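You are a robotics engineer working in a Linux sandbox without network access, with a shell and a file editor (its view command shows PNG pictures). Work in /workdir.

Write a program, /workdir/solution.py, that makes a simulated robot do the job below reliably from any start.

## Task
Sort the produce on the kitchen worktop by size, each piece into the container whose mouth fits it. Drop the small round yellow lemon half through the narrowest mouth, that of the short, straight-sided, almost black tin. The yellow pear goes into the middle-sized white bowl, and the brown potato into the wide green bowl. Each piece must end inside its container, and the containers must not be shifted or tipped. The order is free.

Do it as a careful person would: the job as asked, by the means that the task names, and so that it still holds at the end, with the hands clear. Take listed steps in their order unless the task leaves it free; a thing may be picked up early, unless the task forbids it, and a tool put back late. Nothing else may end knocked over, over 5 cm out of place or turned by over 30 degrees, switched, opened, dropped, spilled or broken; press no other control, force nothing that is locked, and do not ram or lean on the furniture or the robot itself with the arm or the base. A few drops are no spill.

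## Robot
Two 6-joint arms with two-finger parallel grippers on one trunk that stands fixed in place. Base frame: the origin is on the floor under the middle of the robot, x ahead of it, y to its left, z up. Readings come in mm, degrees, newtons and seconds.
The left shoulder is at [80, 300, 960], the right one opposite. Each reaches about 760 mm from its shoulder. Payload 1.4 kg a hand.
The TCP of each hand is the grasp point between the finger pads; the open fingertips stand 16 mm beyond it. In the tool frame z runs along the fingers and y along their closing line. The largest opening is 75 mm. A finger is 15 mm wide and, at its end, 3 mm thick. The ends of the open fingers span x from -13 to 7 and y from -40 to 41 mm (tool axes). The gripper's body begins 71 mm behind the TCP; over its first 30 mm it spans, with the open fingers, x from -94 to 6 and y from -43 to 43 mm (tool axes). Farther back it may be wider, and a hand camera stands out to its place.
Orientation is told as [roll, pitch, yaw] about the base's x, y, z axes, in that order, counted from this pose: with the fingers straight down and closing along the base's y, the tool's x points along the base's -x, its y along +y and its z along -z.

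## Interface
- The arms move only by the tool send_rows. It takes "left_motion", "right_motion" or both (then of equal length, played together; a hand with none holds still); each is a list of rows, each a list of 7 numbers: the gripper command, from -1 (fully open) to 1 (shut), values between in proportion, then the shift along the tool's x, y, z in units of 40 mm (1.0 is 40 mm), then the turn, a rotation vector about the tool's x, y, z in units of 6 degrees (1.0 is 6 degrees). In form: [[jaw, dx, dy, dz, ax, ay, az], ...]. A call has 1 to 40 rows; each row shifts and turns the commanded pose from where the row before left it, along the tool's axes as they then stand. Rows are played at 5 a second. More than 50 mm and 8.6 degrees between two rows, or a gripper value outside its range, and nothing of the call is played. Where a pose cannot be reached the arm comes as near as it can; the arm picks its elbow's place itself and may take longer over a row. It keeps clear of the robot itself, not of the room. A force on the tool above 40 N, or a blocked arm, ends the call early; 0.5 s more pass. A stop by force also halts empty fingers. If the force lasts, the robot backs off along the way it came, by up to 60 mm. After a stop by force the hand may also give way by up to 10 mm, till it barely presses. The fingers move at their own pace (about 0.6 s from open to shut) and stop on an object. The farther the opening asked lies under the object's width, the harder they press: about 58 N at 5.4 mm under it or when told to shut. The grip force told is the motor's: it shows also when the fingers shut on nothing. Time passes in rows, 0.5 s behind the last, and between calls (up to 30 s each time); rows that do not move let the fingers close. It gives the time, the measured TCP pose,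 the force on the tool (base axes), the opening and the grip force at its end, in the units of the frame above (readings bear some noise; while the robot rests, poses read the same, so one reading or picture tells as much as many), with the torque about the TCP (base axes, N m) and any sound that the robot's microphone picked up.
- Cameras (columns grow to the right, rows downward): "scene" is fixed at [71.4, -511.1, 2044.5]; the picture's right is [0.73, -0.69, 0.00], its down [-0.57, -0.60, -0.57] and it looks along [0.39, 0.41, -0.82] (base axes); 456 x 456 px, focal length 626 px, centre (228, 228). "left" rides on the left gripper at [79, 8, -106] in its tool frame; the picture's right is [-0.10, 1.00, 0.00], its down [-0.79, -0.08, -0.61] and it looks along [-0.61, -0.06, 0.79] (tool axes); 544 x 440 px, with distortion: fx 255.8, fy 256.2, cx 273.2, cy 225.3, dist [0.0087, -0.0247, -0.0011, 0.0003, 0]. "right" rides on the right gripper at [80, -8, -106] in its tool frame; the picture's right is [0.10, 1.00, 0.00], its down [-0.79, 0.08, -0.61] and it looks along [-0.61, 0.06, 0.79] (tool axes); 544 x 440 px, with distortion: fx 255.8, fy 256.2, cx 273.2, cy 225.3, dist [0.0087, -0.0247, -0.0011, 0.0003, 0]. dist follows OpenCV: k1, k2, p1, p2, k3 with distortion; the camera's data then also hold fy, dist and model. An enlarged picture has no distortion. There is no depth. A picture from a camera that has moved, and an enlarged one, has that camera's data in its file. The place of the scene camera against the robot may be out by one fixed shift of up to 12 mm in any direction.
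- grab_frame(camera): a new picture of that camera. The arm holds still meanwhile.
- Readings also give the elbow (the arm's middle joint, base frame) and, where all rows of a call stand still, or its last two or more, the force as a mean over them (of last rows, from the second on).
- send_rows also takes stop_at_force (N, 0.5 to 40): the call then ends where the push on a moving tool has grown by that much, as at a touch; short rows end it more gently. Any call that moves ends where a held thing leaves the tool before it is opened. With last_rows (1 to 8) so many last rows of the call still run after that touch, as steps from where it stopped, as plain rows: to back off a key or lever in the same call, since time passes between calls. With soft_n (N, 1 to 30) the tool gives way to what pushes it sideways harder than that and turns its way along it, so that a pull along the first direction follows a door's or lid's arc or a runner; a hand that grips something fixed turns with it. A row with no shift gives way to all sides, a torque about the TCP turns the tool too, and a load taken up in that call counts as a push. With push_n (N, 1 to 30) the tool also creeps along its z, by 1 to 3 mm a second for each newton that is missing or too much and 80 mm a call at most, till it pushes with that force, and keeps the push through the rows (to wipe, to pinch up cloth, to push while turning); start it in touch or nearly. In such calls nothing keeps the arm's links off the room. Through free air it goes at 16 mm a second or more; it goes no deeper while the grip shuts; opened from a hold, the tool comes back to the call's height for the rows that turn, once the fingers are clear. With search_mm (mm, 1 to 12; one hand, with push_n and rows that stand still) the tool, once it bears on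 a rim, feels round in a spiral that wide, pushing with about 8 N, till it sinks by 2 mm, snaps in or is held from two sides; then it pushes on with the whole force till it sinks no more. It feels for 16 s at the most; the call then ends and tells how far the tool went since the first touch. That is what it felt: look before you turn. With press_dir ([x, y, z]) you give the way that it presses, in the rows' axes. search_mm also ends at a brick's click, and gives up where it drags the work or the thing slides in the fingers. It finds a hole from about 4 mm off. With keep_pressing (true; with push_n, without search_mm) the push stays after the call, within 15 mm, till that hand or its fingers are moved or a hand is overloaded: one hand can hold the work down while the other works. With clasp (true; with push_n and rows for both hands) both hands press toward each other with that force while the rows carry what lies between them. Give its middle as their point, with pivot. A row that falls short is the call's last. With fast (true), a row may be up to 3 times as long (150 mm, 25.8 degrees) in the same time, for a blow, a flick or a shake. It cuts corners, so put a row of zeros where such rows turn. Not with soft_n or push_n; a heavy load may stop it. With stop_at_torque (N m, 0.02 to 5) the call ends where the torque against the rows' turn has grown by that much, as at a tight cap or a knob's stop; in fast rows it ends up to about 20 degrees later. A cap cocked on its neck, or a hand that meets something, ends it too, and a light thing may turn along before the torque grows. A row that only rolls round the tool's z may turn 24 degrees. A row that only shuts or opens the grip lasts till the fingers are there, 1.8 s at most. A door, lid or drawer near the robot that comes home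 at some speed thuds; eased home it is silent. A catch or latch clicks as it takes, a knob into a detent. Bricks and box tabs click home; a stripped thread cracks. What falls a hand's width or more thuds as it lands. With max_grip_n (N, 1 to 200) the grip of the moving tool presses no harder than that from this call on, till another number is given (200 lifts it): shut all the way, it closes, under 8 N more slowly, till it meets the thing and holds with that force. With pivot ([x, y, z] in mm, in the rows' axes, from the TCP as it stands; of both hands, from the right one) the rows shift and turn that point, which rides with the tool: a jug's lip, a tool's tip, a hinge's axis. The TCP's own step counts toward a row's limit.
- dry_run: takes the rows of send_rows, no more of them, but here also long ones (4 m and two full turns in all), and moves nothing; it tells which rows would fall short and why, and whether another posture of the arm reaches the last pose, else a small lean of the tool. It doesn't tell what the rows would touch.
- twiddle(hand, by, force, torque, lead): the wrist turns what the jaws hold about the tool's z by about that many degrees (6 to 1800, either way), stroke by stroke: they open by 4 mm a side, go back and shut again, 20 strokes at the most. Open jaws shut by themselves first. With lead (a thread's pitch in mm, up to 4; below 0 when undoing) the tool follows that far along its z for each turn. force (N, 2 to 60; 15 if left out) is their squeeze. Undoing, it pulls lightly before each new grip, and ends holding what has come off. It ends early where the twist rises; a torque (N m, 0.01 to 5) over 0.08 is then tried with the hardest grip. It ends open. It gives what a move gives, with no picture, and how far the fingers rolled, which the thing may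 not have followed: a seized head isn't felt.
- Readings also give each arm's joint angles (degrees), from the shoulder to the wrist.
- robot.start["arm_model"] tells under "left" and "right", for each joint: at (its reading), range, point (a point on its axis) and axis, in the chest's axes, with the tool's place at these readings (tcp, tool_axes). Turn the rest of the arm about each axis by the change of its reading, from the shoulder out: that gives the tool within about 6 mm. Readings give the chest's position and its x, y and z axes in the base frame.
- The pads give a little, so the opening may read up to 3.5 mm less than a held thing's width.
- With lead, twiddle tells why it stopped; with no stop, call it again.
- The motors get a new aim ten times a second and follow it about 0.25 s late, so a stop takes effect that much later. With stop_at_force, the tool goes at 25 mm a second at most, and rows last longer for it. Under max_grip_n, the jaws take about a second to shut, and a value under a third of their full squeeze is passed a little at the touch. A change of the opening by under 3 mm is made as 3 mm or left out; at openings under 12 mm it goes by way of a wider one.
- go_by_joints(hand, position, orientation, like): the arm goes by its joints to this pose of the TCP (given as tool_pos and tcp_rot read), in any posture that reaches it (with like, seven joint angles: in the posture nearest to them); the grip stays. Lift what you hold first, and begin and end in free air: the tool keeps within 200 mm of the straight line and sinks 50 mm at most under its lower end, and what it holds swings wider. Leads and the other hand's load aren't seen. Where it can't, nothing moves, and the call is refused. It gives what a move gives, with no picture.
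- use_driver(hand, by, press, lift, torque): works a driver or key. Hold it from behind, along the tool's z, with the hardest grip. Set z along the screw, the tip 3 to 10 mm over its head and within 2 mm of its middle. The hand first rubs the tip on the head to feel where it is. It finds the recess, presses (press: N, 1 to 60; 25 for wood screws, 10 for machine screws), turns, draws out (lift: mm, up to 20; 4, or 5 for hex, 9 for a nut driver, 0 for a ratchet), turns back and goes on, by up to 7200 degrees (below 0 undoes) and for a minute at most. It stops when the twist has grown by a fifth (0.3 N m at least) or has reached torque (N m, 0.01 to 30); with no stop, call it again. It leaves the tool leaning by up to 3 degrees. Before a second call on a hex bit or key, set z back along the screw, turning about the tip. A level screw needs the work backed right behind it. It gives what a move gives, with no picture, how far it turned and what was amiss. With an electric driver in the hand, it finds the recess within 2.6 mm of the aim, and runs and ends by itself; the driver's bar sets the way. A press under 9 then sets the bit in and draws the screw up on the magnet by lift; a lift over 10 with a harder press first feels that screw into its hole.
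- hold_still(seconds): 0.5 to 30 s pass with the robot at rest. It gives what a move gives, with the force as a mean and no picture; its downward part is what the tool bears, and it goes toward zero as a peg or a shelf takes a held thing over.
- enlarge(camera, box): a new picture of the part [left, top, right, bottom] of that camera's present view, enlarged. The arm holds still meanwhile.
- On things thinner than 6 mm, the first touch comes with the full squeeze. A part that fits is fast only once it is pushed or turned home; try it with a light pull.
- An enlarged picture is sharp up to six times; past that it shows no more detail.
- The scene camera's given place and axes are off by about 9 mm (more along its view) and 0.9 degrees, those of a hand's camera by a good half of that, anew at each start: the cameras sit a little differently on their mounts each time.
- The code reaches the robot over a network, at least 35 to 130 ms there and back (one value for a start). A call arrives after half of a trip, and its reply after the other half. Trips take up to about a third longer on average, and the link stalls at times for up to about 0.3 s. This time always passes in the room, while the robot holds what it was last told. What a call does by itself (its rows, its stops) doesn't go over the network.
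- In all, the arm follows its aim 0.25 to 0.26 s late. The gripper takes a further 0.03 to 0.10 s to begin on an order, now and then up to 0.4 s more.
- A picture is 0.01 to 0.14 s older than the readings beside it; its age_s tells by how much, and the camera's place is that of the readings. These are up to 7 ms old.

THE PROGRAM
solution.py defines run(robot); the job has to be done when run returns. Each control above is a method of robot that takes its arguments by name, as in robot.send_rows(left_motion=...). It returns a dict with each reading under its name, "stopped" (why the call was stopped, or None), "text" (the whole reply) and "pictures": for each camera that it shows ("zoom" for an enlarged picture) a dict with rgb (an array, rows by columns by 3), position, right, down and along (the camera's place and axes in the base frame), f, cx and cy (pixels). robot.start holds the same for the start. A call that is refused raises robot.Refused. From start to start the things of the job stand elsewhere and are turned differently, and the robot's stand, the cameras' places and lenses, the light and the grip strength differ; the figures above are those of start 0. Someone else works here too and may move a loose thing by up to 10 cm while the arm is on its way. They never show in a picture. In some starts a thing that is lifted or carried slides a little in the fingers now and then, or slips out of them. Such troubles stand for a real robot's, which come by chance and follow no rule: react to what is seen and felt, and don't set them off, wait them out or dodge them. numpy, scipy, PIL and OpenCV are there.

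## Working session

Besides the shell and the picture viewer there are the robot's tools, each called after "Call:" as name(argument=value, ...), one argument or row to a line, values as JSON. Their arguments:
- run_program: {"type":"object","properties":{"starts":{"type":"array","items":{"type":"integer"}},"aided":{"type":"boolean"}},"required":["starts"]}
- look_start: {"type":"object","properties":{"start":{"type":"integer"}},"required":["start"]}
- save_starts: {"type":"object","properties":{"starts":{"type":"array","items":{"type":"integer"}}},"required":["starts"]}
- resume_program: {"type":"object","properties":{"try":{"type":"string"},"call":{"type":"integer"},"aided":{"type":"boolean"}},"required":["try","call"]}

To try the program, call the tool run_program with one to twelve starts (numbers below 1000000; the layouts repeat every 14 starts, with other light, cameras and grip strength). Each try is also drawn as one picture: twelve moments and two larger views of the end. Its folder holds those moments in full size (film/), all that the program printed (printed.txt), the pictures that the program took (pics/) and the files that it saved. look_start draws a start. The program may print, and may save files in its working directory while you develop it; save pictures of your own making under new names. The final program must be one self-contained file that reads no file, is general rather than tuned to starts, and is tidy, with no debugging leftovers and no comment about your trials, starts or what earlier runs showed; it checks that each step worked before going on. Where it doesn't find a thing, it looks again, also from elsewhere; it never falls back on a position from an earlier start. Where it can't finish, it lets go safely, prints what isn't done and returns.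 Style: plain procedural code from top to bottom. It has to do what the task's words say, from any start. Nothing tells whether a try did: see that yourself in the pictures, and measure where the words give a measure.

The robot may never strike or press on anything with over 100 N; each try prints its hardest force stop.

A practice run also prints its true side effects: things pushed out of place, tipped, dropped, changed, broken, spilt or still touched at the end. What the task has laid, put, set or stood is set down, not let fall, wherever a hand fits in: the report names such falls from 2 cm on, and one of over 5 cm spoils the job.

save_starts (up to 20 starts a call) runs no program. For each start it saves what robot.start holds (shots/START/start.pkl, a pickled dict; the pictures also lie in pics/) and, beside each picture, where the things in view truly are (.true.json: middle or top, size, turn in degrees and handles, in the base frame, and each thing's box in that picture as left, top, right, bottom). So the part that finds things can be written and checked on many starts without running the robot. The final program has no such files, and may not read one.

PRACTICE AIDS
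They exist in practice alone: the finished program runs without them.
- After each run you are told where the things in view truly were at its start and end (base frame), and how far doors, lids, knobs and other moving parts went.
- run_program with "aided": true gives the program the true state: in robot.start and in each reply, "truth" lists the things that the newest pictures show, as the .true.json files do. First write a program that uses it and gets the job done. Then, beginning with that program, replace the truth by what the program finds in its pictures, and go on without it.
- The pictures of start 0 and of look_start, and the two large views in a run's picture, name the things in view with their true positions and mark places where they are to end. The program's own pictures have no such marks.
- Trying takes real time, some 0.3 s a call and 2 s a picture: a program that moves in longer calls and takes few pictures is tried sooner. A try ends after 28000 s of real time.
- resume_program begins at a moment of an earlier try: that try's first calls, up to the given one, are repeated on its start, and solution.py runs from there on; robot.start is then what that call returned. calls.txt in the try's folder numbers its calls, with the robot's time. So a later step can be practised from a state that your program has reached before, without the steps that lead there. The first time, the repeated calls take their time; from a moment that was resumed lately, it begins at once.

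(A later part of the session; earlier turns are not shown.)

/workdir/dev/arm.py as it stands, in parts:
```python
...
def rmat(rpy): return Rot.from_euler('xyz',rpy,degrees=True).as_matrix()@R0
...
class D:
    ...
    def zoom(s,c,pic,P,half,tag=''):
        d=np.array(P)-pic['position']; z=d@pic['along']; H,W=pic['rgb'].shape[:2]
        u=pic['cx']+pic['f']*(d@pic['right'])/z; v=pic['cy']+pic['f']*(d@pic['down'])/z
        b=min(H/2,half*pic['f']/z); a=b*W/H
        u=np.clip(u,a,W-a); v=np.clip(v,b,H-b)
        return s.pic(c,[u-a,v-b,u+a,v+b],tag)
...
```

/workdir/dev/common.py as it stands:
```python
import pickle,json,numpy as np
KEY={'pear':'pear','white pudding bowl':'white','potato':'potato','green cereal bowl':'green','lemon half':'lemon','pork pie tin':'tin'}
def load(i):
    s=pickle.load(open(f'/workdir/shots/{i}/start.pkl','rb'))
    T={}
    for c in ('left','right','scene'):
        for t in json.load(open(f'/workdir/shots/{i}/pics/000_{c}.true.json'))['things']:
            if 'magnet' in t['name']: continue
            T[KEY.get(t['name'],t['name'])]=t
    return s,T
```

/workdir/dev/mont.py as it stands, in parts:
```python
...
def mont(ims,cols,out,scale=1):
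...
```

View /workdir/dev/v.png

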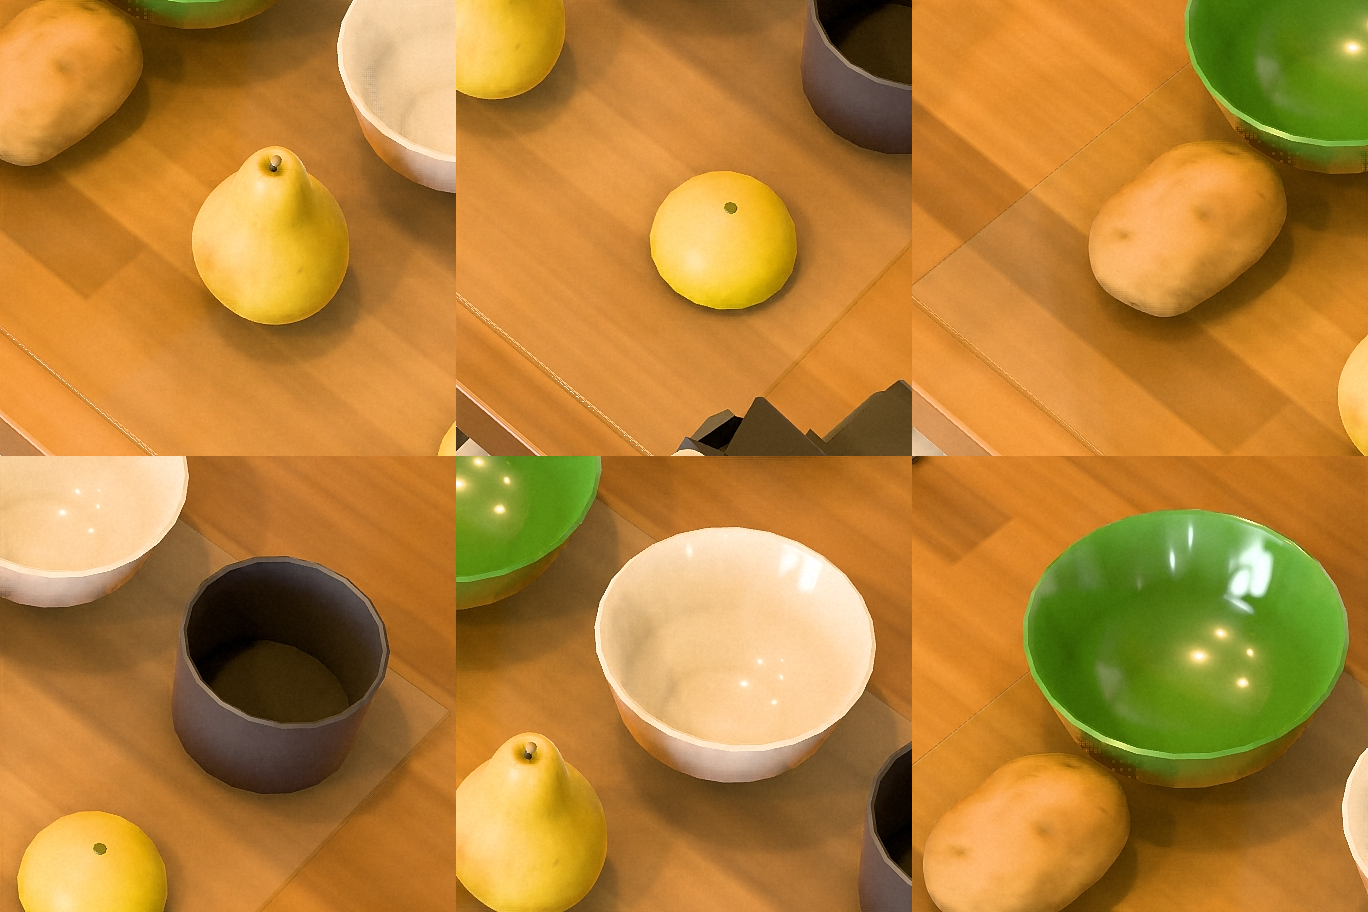

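View /workdir/dev/v2.png

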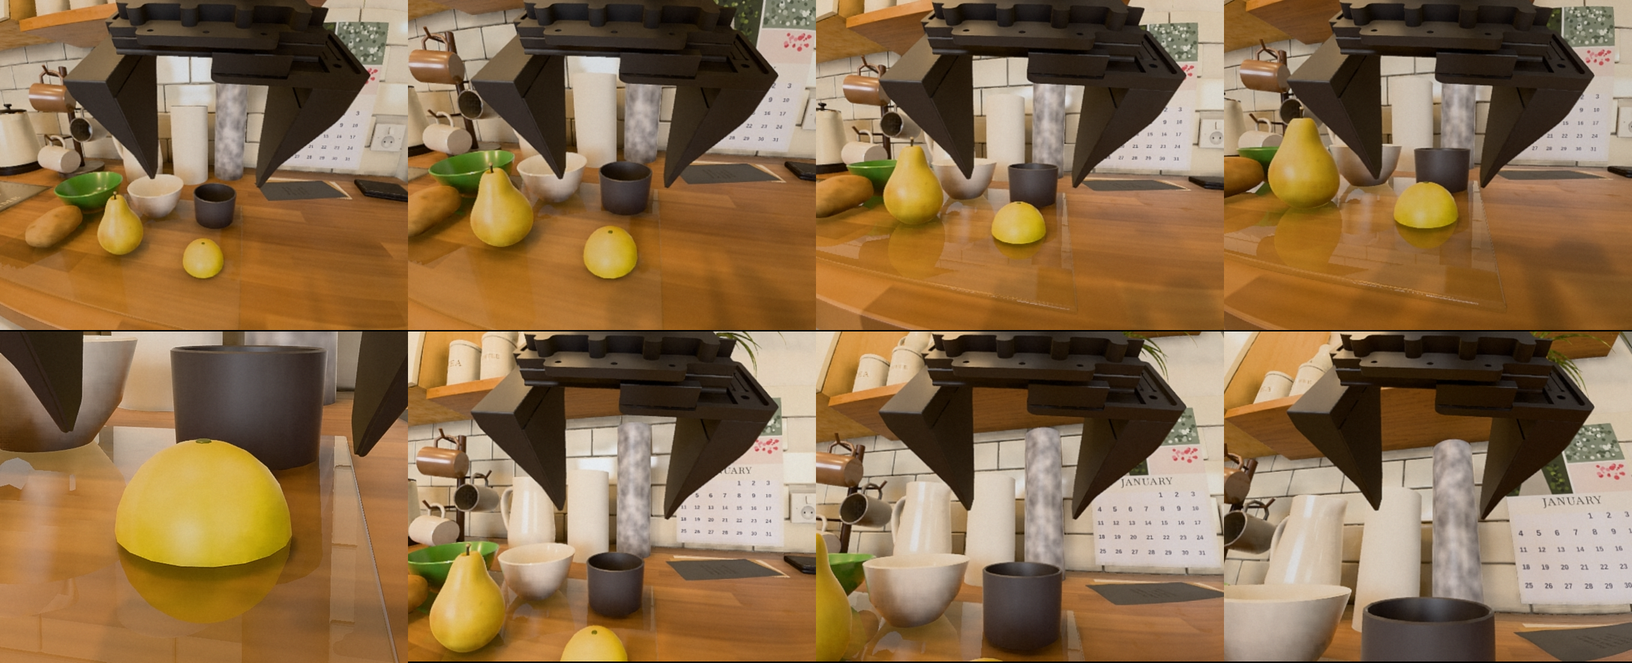

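View /workdir/dev/v3.png

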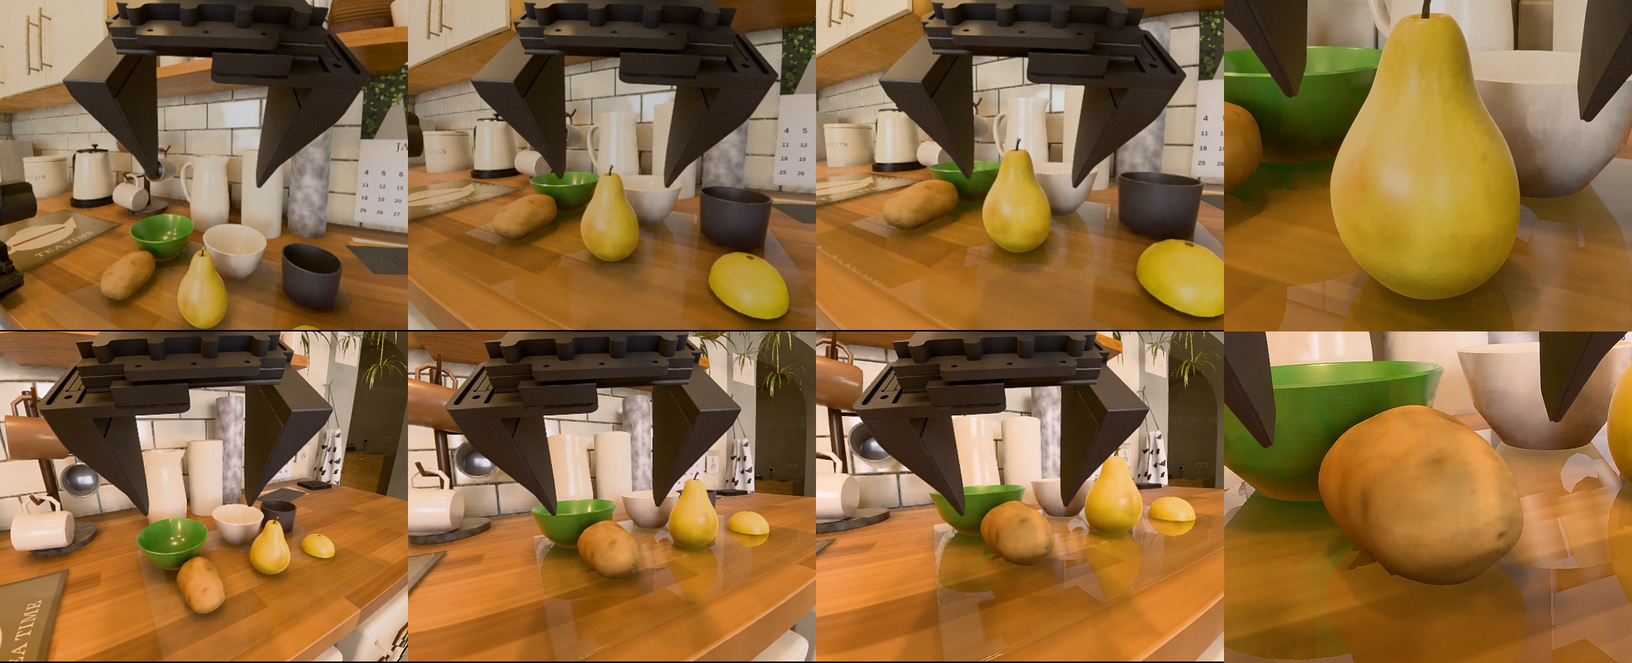

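```bash
cd /workdir; cat > dev/vis0.py <<'E'
import numpy as np, cv2
from scipy.spatial.transform import Rotation as Rot
from scipy.interpolate import PchipInterpolator
PROF={'pear':[(0,8),(3,17),(8,24),(15,30),(24,34),(33,34.7),(42,33),(52,28),(62,22),(72,18),(82,15),(92,12),(97,9),(99,5)],
 'lemon':[(32.4*np.sin(a),32.5*np.cos(a)) for a in np.linspace(0,1.5,12)],
 'tin':[(0,44),(60,45)],
 'white':[(0,27),(6,28),(12,36),(22,45),(35,52),(50,57),(66,60)],
 'green':[(0,30),(6,32),(12,42),(22,53),(35,62),(48,67),(61,70)]}
def revolve(prof,n=48):
    a=np.arange(n)*2*np.pi/n
    return np.array([(r*np.cos(t),r*np.sin(t),z) for z,r in prof for t in a])
def sphere(n):
    i=np.arange(n)+.5; z=1-2*i/n; a=i*np.pi*(3-5**.5); return np.c_[np.sqrt(1-z*z)*np.cos(a),np.sqrt(1-z*z)*np.sin(a),z]
def potato():
    u=sphere(900); u/= ((np.abs(u[:,0])**2.4+np.hypot(u[:,1],u[:,2])**2.4)**(1/2.4))[:,None]
    return u*[45.5,33,26.5]+[0,0,26.5]
SH={k:revolve(v) for k,v in PROF.items()}; SH['potato']=potato()
def mkview(p):
    rgb=p['rgb']; f=p['f']
    if 'dist' in p:
        K=np.array([[f,0,p['cx']],[0,p['fy'],p['cy']],[0,0,1]]); K2=K.copy(); K2[1,1]=f
        rgb=cv2.undistort(rgb,K,np.array(p['dist'],float),None,K2)
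    g=np.log(cv2.GaussianBlur(rgb.astype(np.float32),(0,0),.8)+25)
    feat=np.dstack([g@np.float32([.4,.4,.2]),3*(g[...,0]-g[...,1]),1.2*(g[...,1]-g[...,2])])
    return dict(rgb=rgb,feat=feat,f=f,c=np.array([p['cx'],p['cy']])-.5,p=np.array(p['position'],float),R=Rot.from_matrix(np.c_[p['right'],p['down'],p['along']]).as_matrix())
def proj(v,P):
    q=(P-v['p'])@v['R']; return v['c']+v['f']*q[...,:2]/np.maximum(q[...,2:],5)
def place(k,pos,yaw): return SH[k]@Rot.from_euler('z',yaw,degrees=True).as_matrix().T+pos
def outline(v,P,n=80):
    uv=proj(v,P); i=cv2.convexHull(uv.astype(np.float32),returnPoints=False).ravel(); i=np.r_[i,i[0]]
    s=np.r_[0,np.cumsum(np.linalg.norm(np.diff(uv[i],axis=0),axis=1))]; t=(np.arange(n)+.5)*s[-1]/n
    Q=np.stack([np.interp(t,s,P[i,j]) for j in range(3)],1); q=proj(v,Q)
    seg=np.searchsorted(s,t)-1
    d=uv[i[seg+1]]-uv[i[seg]]; N=np.c_[d[:,1],-d[:,0]]; N/=np.linalg.norm(N,axis=1)[:,None]+1e-9
    return Q,q,N,uv[i],np.linalg.norm(P[i[seg+1]]-P[i[seg]],axis=1)
def samp(img,uv):
    uv=uv.astype(np.float32); return cv2.remap(img,uv[...,0],uv[...,1],cv2.INTER_LINEAR,borderMode=cv2.BORDER_REPLICATE)
def edges(v,q,N,rng):
    s=np.arange(-rng-1,rng+1.01,.5); T=N[:,::-1]*[1,-1]
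    pr=sum(samp(v['feat'],q[:,None]+N[:,None]*s[None,:,None]+T[:,None]*k) for k in(-1.5,0,1.5))/3
    g=np.linalg.norm(pr[:,2:]-pr[:,:-2],axis=2); s=s[2:-2]
    a,b,c=g[:,:-2],g[:,1:-1],g[:,2:]
    sc=np.where((b>=a)&(b>=c),b/(b+.08),0)*np.exp(-.5*(s/rng*1.3)**2)
    j=sc.argmax(1); i=np.arange(len(q))
    off=s[j]+.25*(a-c)[i,j]/np.minimum((a-2*b+c)[i,j],-1e-6)
    w=np.clip((b[i,j]-.015)/.05,0,1)*(sc[i,j]>0)
    return np.clip(off,-rng,rng),w
def visible(v,things):
    H,W=v['rgb'].shape[:2]; m=v.get('mask',np.zeros((H,W),np.uint8)).copy(); out={}
    for k in sorted(things,key=lambda k:np.linalg.norm((things[k].mean(0)-v['p'])[:2])):
        P=things[k]
        if ((P-v['p'])@v['R'][:,2]).min()<15: continue
        Q,q,N,poly,L=outline(v,P)
        ok=(q>5).all(1)&(q<[W-5,H-5]).all(1); qi=np.clip(q.round().astype(int),0,[W-1,H-1]); ok&=m[qi[:,1],qi[:,0]]==0
        if k=='pear': ok&=L<16
        out[k]=Q[ok],q[ok],N[ok]
        cv2.fillConvexPoly(m,poly.round().astype(np.int32),1); cv2.polylines(m,[poly.round().astype(np.int32)],True,1,5)
    return out
def grad(v,Q,N):
    c=(Q-v['p'])@v['R']; return (v['f']/c[:,2:]*np.c_[N,-(N*c[:,:2]).sum(1)/c[:,2]])@v['R'].T
def coarse(v,things,rng,step):
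    o=visible(v,things); q=np.vstack([a[1] for a in o.values()]); N=np.vstack([a[2] for a in o.values()])
    f=cv2.GaussianBlur(v['feat'],(0,0),step); gx=cv2.Sobel(f,-1,1,0)*step/8; gy=cv2.Sobel(f,-1,0,1)*step/8
    S=np.mgrid[-rng:rng+1:step,-rng:rng+1:step].reshape(2,-1).T; uv=q[None]+S[:,None]
    X,Y=samp(gx,uv),samp(gy,uv)
    a=np.linalg.norm(X*N[:,:1]+Y*N[:,1:],axis=2); b=np.linalg.norm(X*N[:,1:]-Y*N[:,:1],axis=2)
    s=S[((a-b)/(a+b+.04)).mean(1).argmax()]
    v['R']=v['R']@Rot.from_rotvec([s[1]/v['f'],-s[0]/v['f'],0]).as_matrix()
def fitcam(v,things,sp,sr,rngs=(12,8,6,4,3,3,2,2)):
    p0,R0=v['p'].copy(),v['R'].copy()
    for rng in rngs:
        A=[];b=[];W=[]
        for k,(Q,q,N) in visible(v,things).items():
            if len(q)==0: continue
            off,w=edges(v,q,N,rng); g=grad(v,Q,N); A.append(-np.c_[g,np.cross(Q-v['p'],g)]); b.append(off); W.append(w*v.get('w',{}).get(k,1))
        A=np.vstack(A);b=np.hstack(b);W=np.hstack(W); x=np.zeros(6)
        L=np.diag(np.r_[[sp**-2]*3,[np.radians(sr)**-2]*3]); x0=np.r_[p0-v['p'],Rot.from_matrix(R0@v['R'].T).as_rotvec()]
        for it in range(6):
            w=W/(1+((b-A@x)/(rng/(2+it*.4)))**2)**2*.3
            x=np.linalg.solve(A.T@(A*w[:,None])+L,A.T@(w*b)+L@x0)
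        v['p']=v['p']+x[:3]; v['R']=Rot.from_rotvec(x[3:]).as_matrix()@v['R']
    return (W*(np.abs(b-A@x)<1)).mean()
def draw(v,things,sc=1):
    im=cv2.resize(v['rgb'],None,fx=sc,fy=sc)
    for k,(Q,q,N) in visible(v,things).items():
        for u in q: cv2.circle(im,tuple((((u+.5)*sc-.5)*4).round().astype(int).tolist()),3,(0,255,255),-1,cv2.LINE_AA,2)
    return im
E
cat > dev/f1.py <<'E'
import sys; sys.path.insert(0,'/workdir/dev')
from common import *; from vis0 import *; from arm import rmat; from mont import mont
def getviews(run):
    s,log=pickle.load(open(f'/workdir/runs/{run}/log.pkl','rb')); T={}; V=[]
    for l in [('s',s)]+log:
        for t in l[-1].get('truth',[]):
            if t['name'] in KEY: T[KEY[t['name']]]=t
        if l[0]=='pic':
            v=mkview(list(l[4]['pictures'].values())[0]); v.update(cam=l[1],tag=l[2],r=l[3],T=dict(T),zoom='zoom' in l[4]['pictures'],p0=v['p'].copy(),R0=v['R'].copy()); V.append(v)
    for h in('left','right'):
        vs=[v for v in V if v['cam']==h and not v['zoom']]
        if not vs: continue
        m=cv2.dilate(cv2.morphologyEx((np.max([v['rgb'].max(2) for v in vs],0)<125).astype(np.uint8),cv2.MORPH_CLOSE,np.ones((9,9))),np.ones((7,7)))
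        for v in V:
            if v['cam']==h:
                k=v['f']/vs[0]['f']; v['mask']=cv2.warpAffine(m,np.c_[np.eye(2)*k,v['c']-k*vs[0]['c']],v['rgb'].shape[1::-1])
    return V
def things(v): return {k:place(k,np.r_[t['centre'][:2],t['foot_top_z'][0]],t['yaw']) for k,t in v['T'].items()}
if __name__=='__main__':
  allv=[]
  for run in sys.argv[1:]:
    V=getviews(run); ims=[]
    for i,v in enumerate(V):
        th=things(v); v['w']={'potato':.2}
        if v['cam']=='scene': coarse(v,th,100,4); sc=fitcam(v,th,12,2)
        elif v['zoom']: v['p'],v['R']=V[i-1]['p'],V[i-1]['R']; sc=fitcam(v,th,1,.2)
        else:
            coarse(v,th,30,3); sc=fitcam(v,th,15,4); h=v['cam']
            tp=np.array(v['r'][h+'_tool_pos']); Rt=rmat(v['r'][h+'_tcp_rot']); E=v['R']@v['R0'].T
            print(h,v['tag'][:5],'%.2f'%sc,'dcam',np.round(v['p']-v['p0'],1),'dtcp(tool)',np.round(Rt.T@(v['p']+E@(tp-v['p0'])-tp),1),'rot(tool)',np.round(Rt.T@Rot.from_matrix(E).as_rotvec(degrees=True),1),v['T']['lemon']['centre'][0])
        ims.append(draw(v,th)[::-1,::-1] if v['cam']!='scene' else draw(v,th))
    allv+=V
    mont([ims[i] for i in(3,4,5,7,10,18)],3,f'/workdir/dev/v_{run[-1]}.png')
  pickle.dump(allv,open('/workdir/dev/views.pkl','wb'))
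E
python3 dev/f1.py 007_start0 007_start1
```

```text
right lemon 0.54 dcam [-2.4  8.4  6.6] dtcp(tool) [-0.6  1.8 -3. ] rot(tool) [-0.1  1.8  5.3] 612.0
right lemon 0.38 dcam [-3.8 -4.   2.8] dtcp(tool) [ 2.2 -6.3 -4.8] rot(tool) [-0.1  0.1  2.6] 612.0
right lemon 0.61 dcam [-2.1  7.7 -0.3] dtcp(tool) [2.3 0.9 2. ] rot(tool) [-0.2  1.3  5.4] 612.0
right lemon 0.41 dcam [  4.7 -14.3   1.7] dtcp(tool) [ 1.7 -5.5  1.1] rot(tool) [-4.7  1.9 -0.5] 612.0
right pork 0.35 dcam [-6.7  1.4 11.3] dtcp(tool) [ -4.9   1.6 -11. ] rot(tool) [-0.6  0.5  1.7] 612.0
right pork 0.43 dcam [-0.8 -0.6 -6.8] dtcp(tool) [ 3.3  0.  -0.6] rot(tool) [-1.6 -1.6  1.8] 612.0
right pork 0.26 dcam [-1.1  0.  -4.3] dtcp(tool) [ -3.3 -12.5  -5.8] rot(tool) [ 3.5 -4.2  4.4] 612.0
right pear 0.47 dcam [-7.3  3.8  3.9] dtcp(tool) [ 3.   0.6 -3.8] rot(tool) [-0.3  1.7  4.9] 612.0
right pear 0.29 dcam [ -3.3 -11.6   2.6] dtcp(tool) [ 5.2 -8.2 -6.7] rot(tool) [-1.   0.9  0.9] 612.0
right pear 0.30 dcam [-5.   3.4  0.5] dtcp(tool) [ 3.4  2.3 -1. ] rot(tool) [0.1 1.1 2. ] 612.0
right pear 0.26 dcam [-3.9  8.9  8.1] dtcp(tool) [0.3 3.5 0. ] rot(tool) [2.  3.6 1.9] 612.0
right white 0.35 dcam [  5.  -11.5   4.6] dtcp(tool) [-1.8 -9.  -1.3] rot(tool) [-2.8  1.2  1.2] 612.0
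right white 0.38 dcam [-4.4 -7.2  9.1] dtcp(tool) [-2.7 -0.8 -8.4] rot(tool) [-2.8  1.5  0.7] 612.0
right white 0.31 dcam [0.1 0.4 2. ] dtcp(tool) [-4.1 12.4 -3.4] rot(tool) [-4.5 -1.5 -2.7] 612.0
left potat 0.62 dcam [-6.2 -1.2 -3.3] dtcp(tool) [ 6.8 -3.  -0.2] rot(tool) [ 1.   0.3 -1.4] 612.0
left potat 0.55 dcam [-3.6 -1.  -3. ] dtcp(tool) [ 4.9 -2.4  1. ] rot(tool) [ 1.   0.4 -1.1] 612.0
left potat 0.54 dcam [-4.6 -3.2 -1.9] dtcp(tool) [ 5.3 -4.1  0.1] rot(tool) [ 0.7  0.9 -1.2] 612.0
left potat 0.51 dcam [-5.9 -4.7  2.4] dtcp(tool) [ 3.7 -5.2 -2.6] rot(tool) [ 0.3  1.5 -1.3] 612.0
left green 0.60 dcam [-7.2 -8.8 -2.2] dtcp(tool) [ 5.9 -9.1 -1.6] rot(tool) [ 0.3  0.8 -1.2] 612.0
left green 0.56 dcam [-4.2 -6.8 -0.1] dtcp(tool) [ 3.8 -7.4 -0.1] rot(tool) [ 0.6  1.5 -1.1] 612.0
left green 0.75 dcam [-5.6 -0.6 -3.7] dtcp(tool) [ 7.  -4.2 -2.8] rot(tool) [ 1.7  1.2 -0.6] 612.0
right lemon 0.53 dcam [ 2.6  5.5 -0.1] dtcp(tool) [4.6 5.  1.7] rot(tool) [0.4 1.7 0.1] 358.0
right lemon 0.55 dcam [ 0.2  4.8 -8.3] dtcp(tool) [7.4 4.1 7.2] rot(tool) [ 0.   0.6 -0.3] 358.0
right lemon 0.55 dcam [ 2.4  3.1 -9.5] dtcp(tool) [8.8 3.9 7.6] rot(tool) [-0.1  0.9  0.1] 358.0
right lemon 0.61 dcam [ 2.2  2.9 -8.8] dtcp(tool) [8.9 4.  7.4] rot(tool) [-0.6  1.2  0.6] 325.0
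right pork 0.56 dcam [ 2.7  5.5 -1. ] dtcp(tool) [6.  4.9 2.6] rot(tool) [0.5 2.3 0.1] 325.0
right pork 0.65 dcam [ 9.1 14.3 -2.9] dtcp(tool) [8.1 9.9 2.7] rot(tool) [2.9 2.4 1. ] 325.0
right pork 0.73 dcam [ 5.5  5.  -7.4] dtcp(tool) [10.6  4.8  5.8] rot(tool) [1.3 2.  0.2] 325.0
right pear 0.47 dcam [2.4 1.  0.4] dtcp(tool) [1.4 2.  3.1] rot(tool) [-0.2  1.7  0.1] 325.0
right pear 0.45 dcam [ 2.8  3.7 -2.7] dtcp(tool) [2.8 4.  5.2] rot(tool) [ 0.3  1.5 -0.1] 325.0
right pear 0.51 dcam [ 2.8  3.9 -7.1] dtcp(tool) [6.5 3.5 7.4] rot(tool) [0.5 1.2 0.2] 325.0
right pear 0.49 dcam [ 2.6  4.  -4.2] dtcp(tool) [5.3 3.5 5.7] rot(tool) [0.4 1.5 0.4] 325.0
right white 0.45 dcam [ 2.4  0.3 -6.2] dtcp(tool) [6.4 3.5 6.8] rot(tool) [-0.4  1.2 -1. ] 325.0
right white 0.62 dcam [ 0.1 -2.4 -7.2] dtcp(tool) [8.5 1.9 5.3] rot(tool) [-1.4  1.2 -1.1] 325.0
right white 0.56 dcam [ 6.9 -1.3  1.1] dtcp(tool) [ 4.2  3.5 11. ] rot(tool) [-0.2  3.6 -0.9] 325.0
right potat 0.47 dcam [ 3.7  0.7 -7.8] dtcp(tool) [2.8 1.6 9.4] rot(tool) [ 0.   0.6 -0.4] 325.0
right potat 0.45 dcam [ 1.   3.4 -1.6] dtcp(tool) [2.7 4.1 3.7] rot(tool) [-0.   1.4 -0.4] 325.0
right potat 0.37 dcam [ 5.8  1.  -7.4] dtcp(tool) [ 3.5  2.3 10.5] rot(tool) [-0.2  1.  -0.4] 325.0
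right potat 0.37 dcam [ 5.3  1.8 -4.7] dtcp(tool) [2.5 3.  8.8] rot(tool) [-0.2  1.4 -0.3] 325.0
right green 0.40 dcam [ 2.3  4.7 -7.1] dtcp(tool) [7.4 5.7 7.1] rot(tool) [ 0.2  1.3 -0.8] 325.0
right green 0.39 dcam [ 2.6  1.  -5.4] dtcp(tool) [6.7 3.4 6.3] rot(tool) [-0.6  1.4 -0.7] 325.0
right green 0.71 dcam [-1.   0.7 -3.8] dtcp(tool) [7.8 4.5 2.3] rot(tool) [-1.3  1.9 -1.1] 325.0
```

View /workdir/dev/v_0.png

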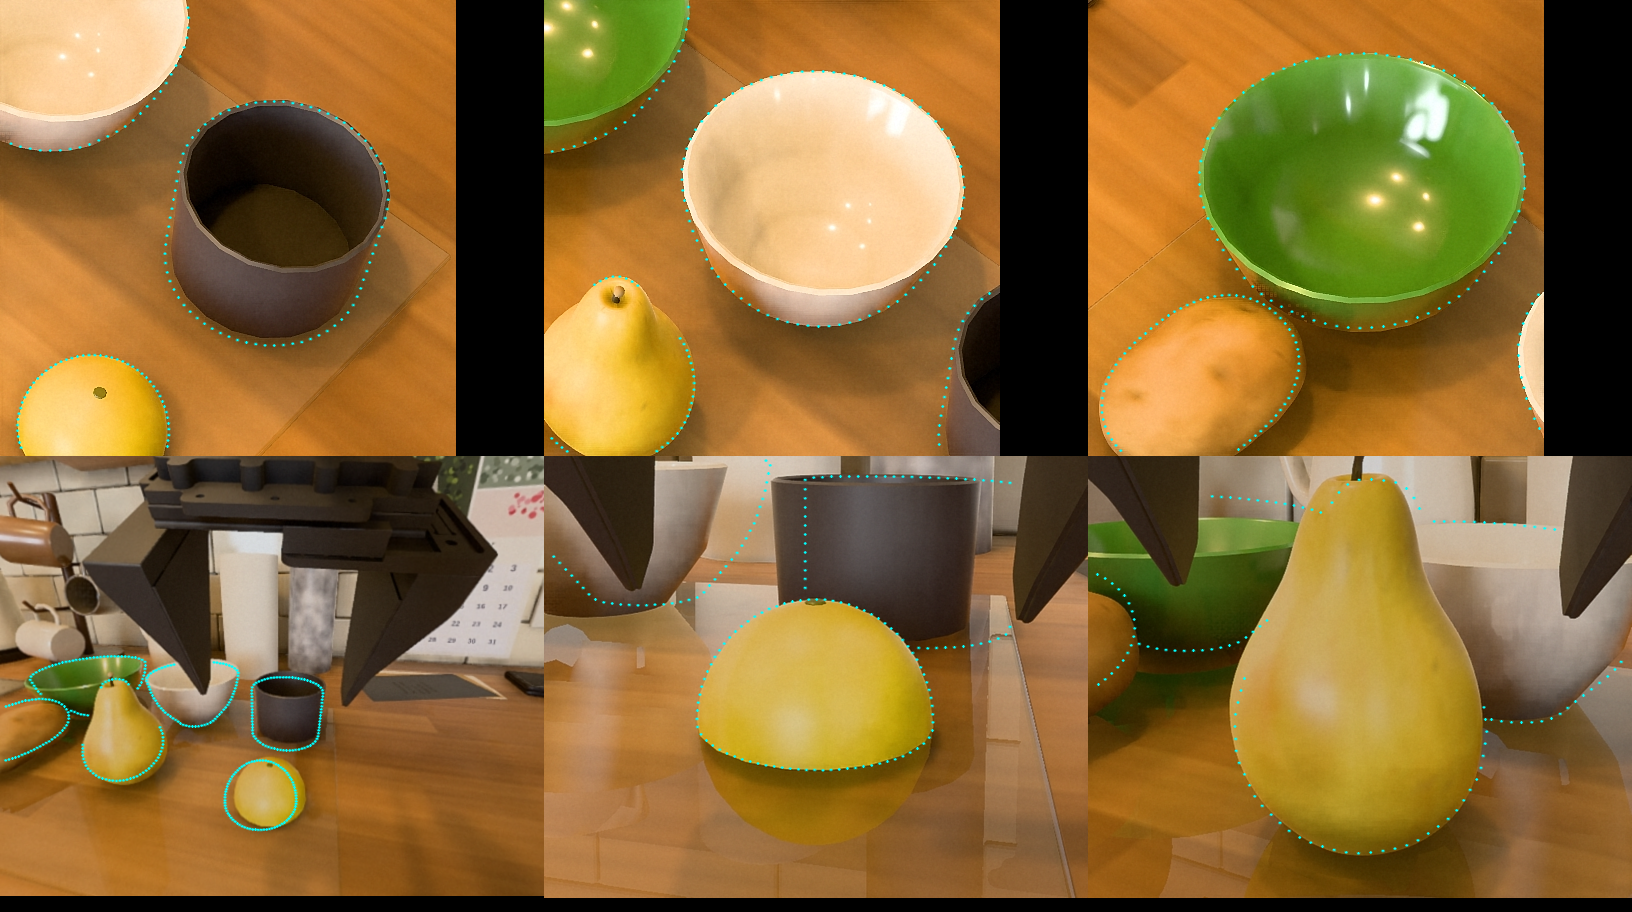

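```bash
cd /workdir; cat > dev/f2.py <<'E'
from f1 import *
import vis0
V=pickle.load(open('/workdir/dev/views.pkl','rb'))
def seterr(v,dp,dr):
    h=v['cam']; tp=np.array(v['r'][h+'_tool_pos']); Rt=rmat(v['r'][h+'_tcp_rot']); E=Rot.from_rotvec(Rt@dr,degrees=True).as_matrix()
    v['R']=E@v['R0']; v['p']=tp+Rt@dp+E@(v['p0']-tp)
def geterr(v):
    h=v['cam']; tp=np.array(v['r'][h+'_tool_pos']); Rt=rmat(v['r'][h+'_tcp_rot']); E=v['R']@v['R0'].T
    return Rt.T@(v['p']+E@(tp-v['p0'])-tp),Rt.T@Rot.from_matrix(E).as_rotvec(degrees=True)
for v in V:
    v['st']=0 if v['T']['pear']['centre'][1]>-100 else 1
    if v['cam']!='scene': seterr(v,*map(np.array,{(0,'right'):([2,1,-1],[-.2,1.6,5.3]),(0,'left'):([5,-4,0],[.8,.8,-1.2]),(1,'right'):([6,4,6],[0,1.3,0])}[v['st'],v['cam']]))
PROF['tin']=[(0,41),(60,45)]
PR={k:np.array(p,float) for k,p in PROF.items()}
pot=np.array([45.5,33,26.5,2.4,0,0,0,0])
def mkpot(a):
    u=sphere(900); u/= ((np.abs(u[:,0])**a[3]+np.hypot(u[:,1],u[:,2])**a[3])**(1/a[3]))[:,None]
    return (u*a[:3]+[a[4],a[5],26.5+a[6]])@Rot.from_euler('z',a[7],degrees=True).as_matrix().T
OFF=np.zeros(4)
def mk():
    for k in PR: SH[k]=revolve(PR[k])
    SH['pear'][:,:2]+=OFF[:2]+OFF[2:]*SH['pear'][:,2:]/99
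    SH['potato']=mkpot(pot)
for it in range(7):
    mk()
    for i,v in enumerate(V):
        if v['zoom'] and v['cam']!='scene': v['p'],v['R']=V[i-1]['p'],V[i-1]['R']
        v['sc']=fitcam(v,things(v),4,1.5,(8,6,4,3,2) if it<3 else (3,2,2))
    D={k:[] for k in SH}
    for v in V:
        if v['sc']<.3: continue
        for k,(Q,q,N) in visible(v,things(v)).items():
            if not len(q): continue
            g=grad(v,Q,N); ppm=np.linalg.norm(g,axis=1); off,w=edges(v,q,N,max(2,round(ppm.mean()*(4 if it<3 or k=='potato' else 2)))); t=v['T'][k]
            Rz=Rot.from_euler('z',t['yaw'],degrees=True).as_matrix()
            D[k].append(np.c_[(Q-np.r_[t['centre'][:2],t['foot_top_z'][0]])@Rz,g/ppm[:,None]@Rz,off/ppm,w*np.minimum(ppm,1.5)**2])
    for k in SH:
        d=np.vstack(D[k]); Q,g,b,W=d[:,:3],d[:,3:6],d[:,6],d[:,7]
        if k=='potato':
            from scipy.spatial import cKDTree
            j=cKDTree(SH[k]).query(Q)[1]; A=np.stack([((mkpot(pot+.01*e)-SH[k])[j]*g).sum(1)/.01 for e in np.eye(8)],1); L=np.diag([1,1,1,30,1,1,1,1.])
        else:
            p=PR[k]; n=len(p); B=np.stack([np.interp(Q[:,2],p[:,0],e) for e in np.eye(n)],1); gr=(g[:,:2]*Q[:,:2]).sum(1)/np.linalg.norm(Q[:,:2],axis=1)
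            A=np.c_[B*gr[:,None],g[:,2]*B[:,-1]]
            if k=='pear': A=np.c_[A,g[:,:2],g[:,:2]*Q[:,2:]/99]
            L=np.eye(A.shape[1])*3; Dm=np.diff(np.eye(n),axis=0); L[:n,:n]+=Dm.T@Dm*10
        x=np.zeros(A.shape[1])
        for _ in range(8):
            w=W/(1+((b-A@x)/(2 if it<3 or k=='potato' else 1))**2)**2; x=np.linalg.solve(A.T@(A*w[:,None])+L,A.T@(w*b))
        if k=='potato': pot+=x
        else:
            p[:,1]+=x[:n]; p[-1,0]+=x[n]
            if k=='pear': OFF+=x[n+1:]
        if it==6: print(k,len(b),'mad %.2f'%np.median(np.abs(b-A@x)[W>.3]),np.round(pot if k=='potato' else PR[k],1).tolist())
print(OFF); mk()
for v in V:
    if v['cam']!='scene' and not v['zoom']: print(v['st'],v['cam'][0],v['tag'][:4],'%.2f'%v['sc'],*[np.round(a,1) for a in geterr(v)])
mont([draw(V[i],things(V[i]))[::-1,::-1] for i in(2,7,26,10,18,28)],3,'/workdir/dev/v.png')
pickle.dump(V,open('/workdir/dev/views2.pkl','wb'))
E
cd dev; python3 f2.py
```

```text
pear 1710 mad 0.38 [[0.0, 11.4], [3.0, 20.6], [8.0, 25.6], [15.0, 30.3], [24.0, 33.8], [33.0, 34.8], [42.0, 34.0], [52.0, 28.7], [62.0, 22.6], [72.0, 18.7], [82.0, 16.0], [92.0, 13.6], [97.0, 10.4], [99.5, 7.6]]
lemon 1664 mad 0.18 [[0.0, 32.5], [4.4, 31.9], [8.7, 31.0], [12.9, 29.5], [16.8, 27.6], [20.4, 25.2], [23.6, 22.2], [26.4, 19.2], [28.7, 15.5], [30.5, 11.8], [31.7, 7.2], [32.3, 2.7]]
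tin 2245 mad 0.27 [[0.0, 40.7], [60.0, 44.2]]
white 2650 mad 0.27 [[0.0, 29.1], [6.0, 30.4], [12.0, 37.3], [22.0, 46.2], [35.0, 51.4], [50.0, 55.0], [66.2, 60.1]]
green 2275 mad 0.33 [[0.0, 34.4], [6.0, 34.2], [12.0, 42.1], [22.0, 54.3], [35.0, 60.5], [48.0, 63.3], [61.1, 69.5]]
potato 2387 mad 0.79 [46.6, 31.8, 27.3, 2.8, 1.5, -0.4, -1.5, -2.6]
[ 1.729334    0.45799691 -4.78729652 -0.26406296]
0 r lemo 0.76 [-1.2  0.5 -2.2] [-0.4  2.   5.2]
0 r lemo 0.79 [ 0.3 -0.  -1. ] [-0.3  1.9  5.3]
0 r lemo 0.77 [2.2 0.1 0.7] [-0.5  1.6  5.1]
0 r lemo 0.74 [ 2.1  0.7 -0.3] [-0.3  1.8  5.2]
0 r pork 0.71 [1.5 2.5 0.5] [-0.6  1.7  4.9]
0 r pork 0.83 [1.9 2.9 1.5] [-0.4  2.1  5.1]
0 r pork 0.72 [3.9 1.7 3.1] [-1.4  2.3  4.7]
0 r pear 0.68 [ 2.5  2.3 -0.4] [-0.1  1.5  5. ]
0 r pear 0.68 [ 2.7  1.5 -0.4] [-0.2  1.6  4.9]
0 r pear 0.71 [ 2.8 -0.   0.8] [-0.4  1.8  5. ]
0 r pear 0.69 [ 3.3 -0.3 -0. ] [-0.4  1.7  4.9]
0 r whit 0.73 [0.7 4.  0.9] [-0.3  2.   4.8]
0 r whit 0.77 [3.1 3.5 0.3] [-0.2  1.9  4.7]
0 r whit 1.00 [4.5 0.7 0.1] [0.  2.4 5. ]
0 l pota 0.72 [ 6.4 -2.7  0.4] [ 1.   0.4 -1.3]
0 l pota 0.69 [ 5.5 -2.6  0.2] [ 0.9  0.5 -1.3]
0 l pota 0.67 [ 5.9 -4.6 -2.5] [ 0.4  1.2 -1.5]
0 l pota 0.64 [ 4.9 -4.  -3.2] [ 0.4  1.4 -1.5]
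0 l gree 0.74 [ 5.7 -7.  -0.9] [ 0.7  0.9 -1.2]
0 l gree 0.78 [ 4.5 -6.  -1.9] [ 0.5  1.5 -1.2]
0 l gree 0.86 [ 6.1 -4.2  0.4] [ 1.2  1.3 -0.9]
1 r lemo 0.70 [7.2 2.5 7.3] [-0.4  0.9 -0. ]
1 r lemo 0.74 [7.2 4.4 6.8] [-0.   0.9 -0.1]
1 r lemo 0.73 [8.9 4.  6.8] [-0.2  1.1 -0.1]
1 r lemo 0.75 [8.8 4.1 8.2] [-0.8  1.   0.3]
1 r pork 0.83 [8.4 6.  6.6] [ 0.3  1.1 -0.2]
1 r pork 0.82 [8.3 4.4 7.8] [ 0.1  1.7 -0.1]
1 r pork 0.43 [5.8 2.1 5.3] [-0.2  0.7  1.7]
1 r pear 0.65 [3.2 3.4 4.2] [-0.   1.3 -0.6]
1 r pear 0.66 [3.2 4.5 7.8] [ 0.5  1.  -0.4]
1 r pear 0.65 [7.9 2.  8.7] [-0.   0.6 -0.5]
1 r pear 0.66 [6.1 3.4 6.9] [-0.   1.2 -0.3]
1 r whit 0.72 [4.9 3.3 8.4] [-0.2  1.4 -0.5]
1 r whit 0.76 [4.3 4.  8.9] [ 0.2  2.2 -0.1]
1 r whit 0.91 [7.3 4.7 8.6] [ 0.4  1.8 -0.4]
1 r pota 0.59 [4.3 2.4 8.8] [ 0.1  0.5 -0.6]
1 r pota 0.53 [3.8 3.3 7.5] [ 0.2  0.5 -0.7]
1 r pota 0.51 [4.9 4.3 9. ] [ 0.6  1.1 -0.4]
1 r pota 0.48 [4.9 3.2 9. ] [ 0.3  1.  -0.4]
1 r gree 0.48 [6.2 4.4 8.9] [ 0.2  1.4 -0.7]
1 r gree 0.60 [5.7 4.6 8.4] [ 0.6  1.5 -0.3]
1 r gree 0.82 [ 6.7  3.4 10.1] [ 0.4  1.8 -0.5]
```

View /workdir/dev/v.png

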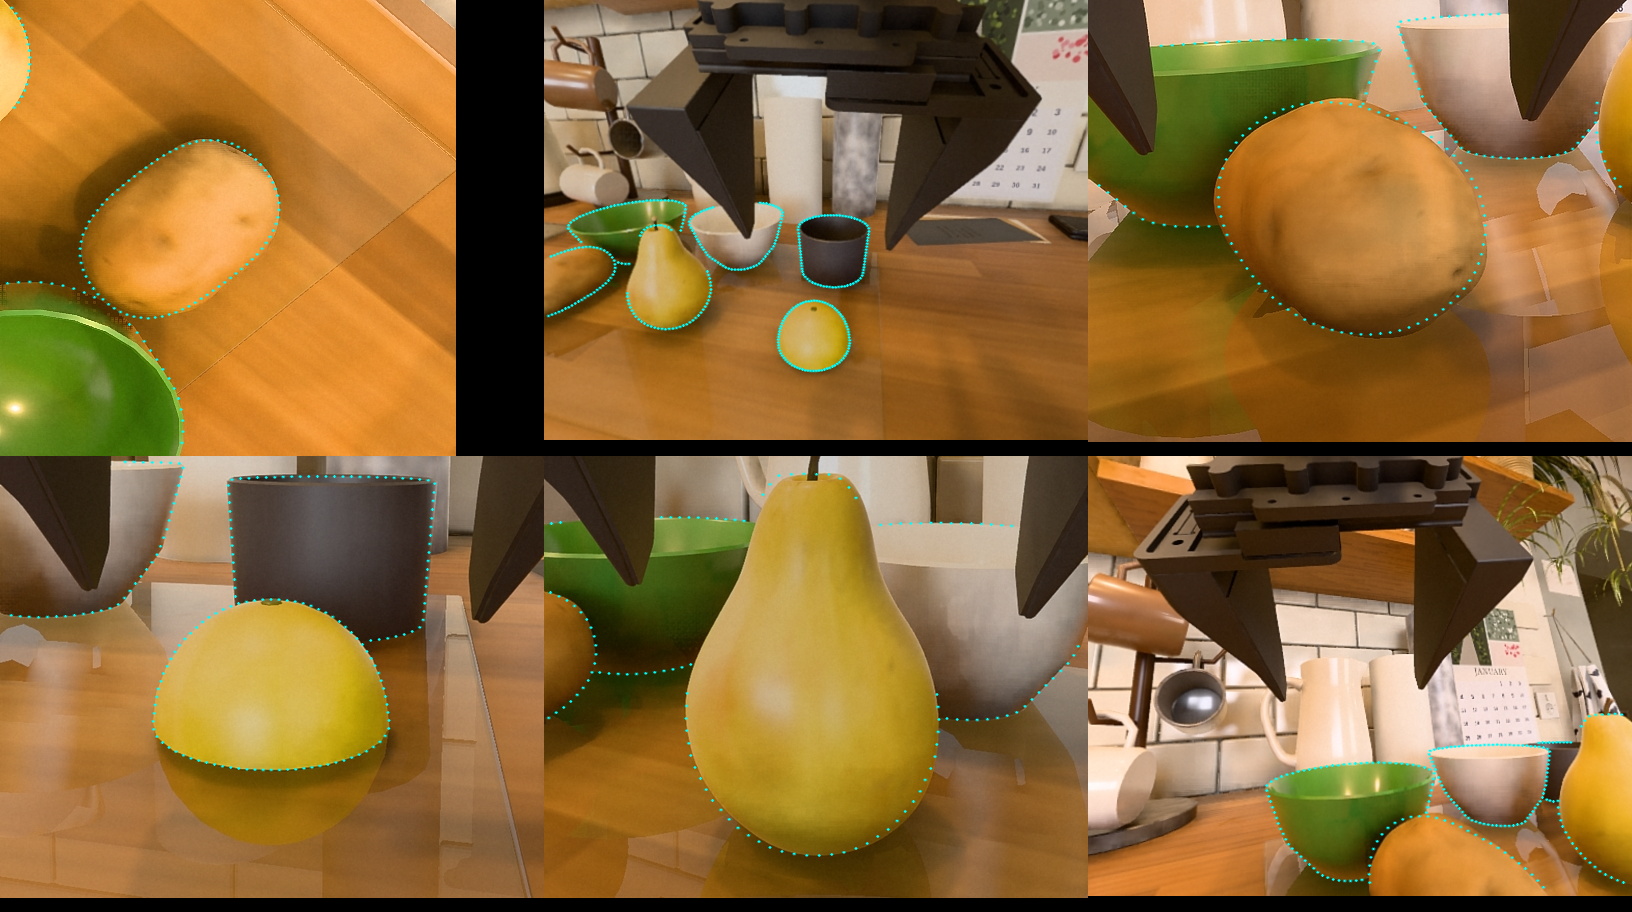

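```bash
cd /workdir; cat > dev/e3.py <<'E'
def run(robot):
    log=[]
    for jaw in (-1,0,1):
        r=robot.send_rows(left_motion=[[jaw,0,0,0,0,0,0]]*5,right_motion=[[jaw,0,0,0,0,0,0]]*5)
        for h in ('left','right'):
            log.append((h,r,robot.grab_frame(camera=h)['pictures'][h],[robot.enlarge(camera=h,box=b)['pictures']['zoom'] for b in ([30,180,302,400],[242,180,514,400])]))
    pickle.dump((robot.start,log),open('log.pkl','wb'))
E
cat dev/arm.py dev/e3.py > solution.py; python3 -c "
import sys; sys.path.insert(0,'dev')
from common import *; from arm import *; from mont import mont
for h in ('left','right'):
    A=[];I=[]
    for i in range(60):
        s,T=load(i); c=s['pictures'][h]; R=rmat(s[h+'_tcp_rot']); I.append(c['rgb'])
        A.append(np.r_[R.T@(c['position']-s[h+'_tool_pos']),R.T@c['right'],R.T@c['along'],c['f'],c['cx'],c['cy'],c['dist'][:2]])
    print(np.round(np.mean(A,0),4).tolist(),np.round(np.std(A,0),3).tolist())
mont([np.mean(I,0).astype(np.uint8)]+[I[k] for k in (3,7,9,10,12)],3,'dev/v.png',.8)
"
```

```text
[79.7607, 8.3118, -106.5671, -0.0976, 0.9952, -0.0001, -0.6092, -0.0597, 0.7908, 255.8, 273.2, 225.3, 0.0087, -0.0247] [0.345, 0.185, 0.309, 0.001, 0.0, 0.001, 0.001, 0.001, 0.001, 0.0, 0.0, 0.0, 0.0, 0.0]
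[80.1732, -8.6499, -106.0339, 0.0974, 0.9952, -0.0001, -0.6093, 0.0597, 0.7907, 255.8, 273.2, 225.3, 0.0087, -0.0247] [0.294, 0.165, 0.264, 0.001, 0.0, 0.001, 0.001, 0.001, 0.001, 0.0, 0.0, 0.0, 0.0, 0.0]
```

Call:
run_program(
  starts=[2],
  aided=true,
)

```text
start 2: the program ran to its end; ended at 8 s after 21 calls; force stops 0; side effects: none; picture: runs/008_start2/film.png
truly, at the start (base frame, mm): pear middle [604.0, 36.0, 969.0], turned 3.0 degrees; white pudding bowl middle [724.0, 31.0, 953.0], turned 3.0 degrees; potato middle [597.0, 175.0, 946.0], turned 3.0 degrees; green cereal bowl middle [706.0, 191.0, 951.0], turned 3.0 degrees; lemon half middle [611.0, -104.0, 936.0], turned 3.0 degrees; pork pie tin middle [730.0, -98.0, 950.0], turned 3.0 degrees; desert magnet middle [448.0, 266.0, 715.0], turned -87.0 degrees; harbour magnet middle [475.0, -291.0, 705.0], turned -87.0 degrees; highlands magnet middle [483.0, -458.0, 714.0], turned -87.0 degrees; castle magnet middle [479.0, -380.0, 661.0], turned -87.0 degrees; forest magnet middle [471.0, -213.0, 651.0], turned -87.0 degrees; glacier magnet middle [457.0, 81.0, 745.0], turned -87.0 degrees; zoo magnet middle [475.0, -291.0, 629.0], turned -87.0 degrees; vineyard magnet middle [441.0, 395.0, 642.0], turned -87.0 degrees; lakes magnet middle [487.0, -539.0, 745.0], turned -87.0 degrees; safari magnet middle [451.0, 204.0, 620.0], turned -87.0 degrees
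truly, at the end (base frame, mm): pear middle [604.0, 36.0, 969.0], turned 3.0 degrees; white pudding bowl middle [724.0, 31.0, 953.0], turned 3.0 degrees; potato middle [597.0, 175.0, 946.0], turned 3.0 degrees; green cereal bowl middle [706.0, 191.0, 951.0], turned 3.0 degrees; lemon half middle [611.0, -104.0, 936.0], turned 3.0 degrees; pork pie tin middle [730.0, -98.0, 950.0], turned 3.0 degrees; desert magnet middle [448.0, 266.0, 715.0], turned -87.0 degrees; harbour magnet middle [475.0, -291.0, 705.0], turned -87.0 degrees; highlands magnet middle [483.0, -458.0, 714.0], turned -87.0 degrees; castle magnet middle [479.0, -380.0, 661.0], turned -87.0 degrees; forest magnet middle [471.0, -213.0, 651.0], turned -87.0 degrees; glacier magnet middle [457.0, 81.0, 745.0], turned -87.0 degrees; zoo magnet middle [475.0, -291.0, 629.0], turned -87.0 degrees; vineyard magnet middle [441.0, 395.0, 642.0], turned -87.0 degrees; lakes magnet middle [487.0, -539.0, 745.0], turned -87.0 degrees; safari magnet middle [451.0, 204.0, 620.0], turned -87.0 degrees
```

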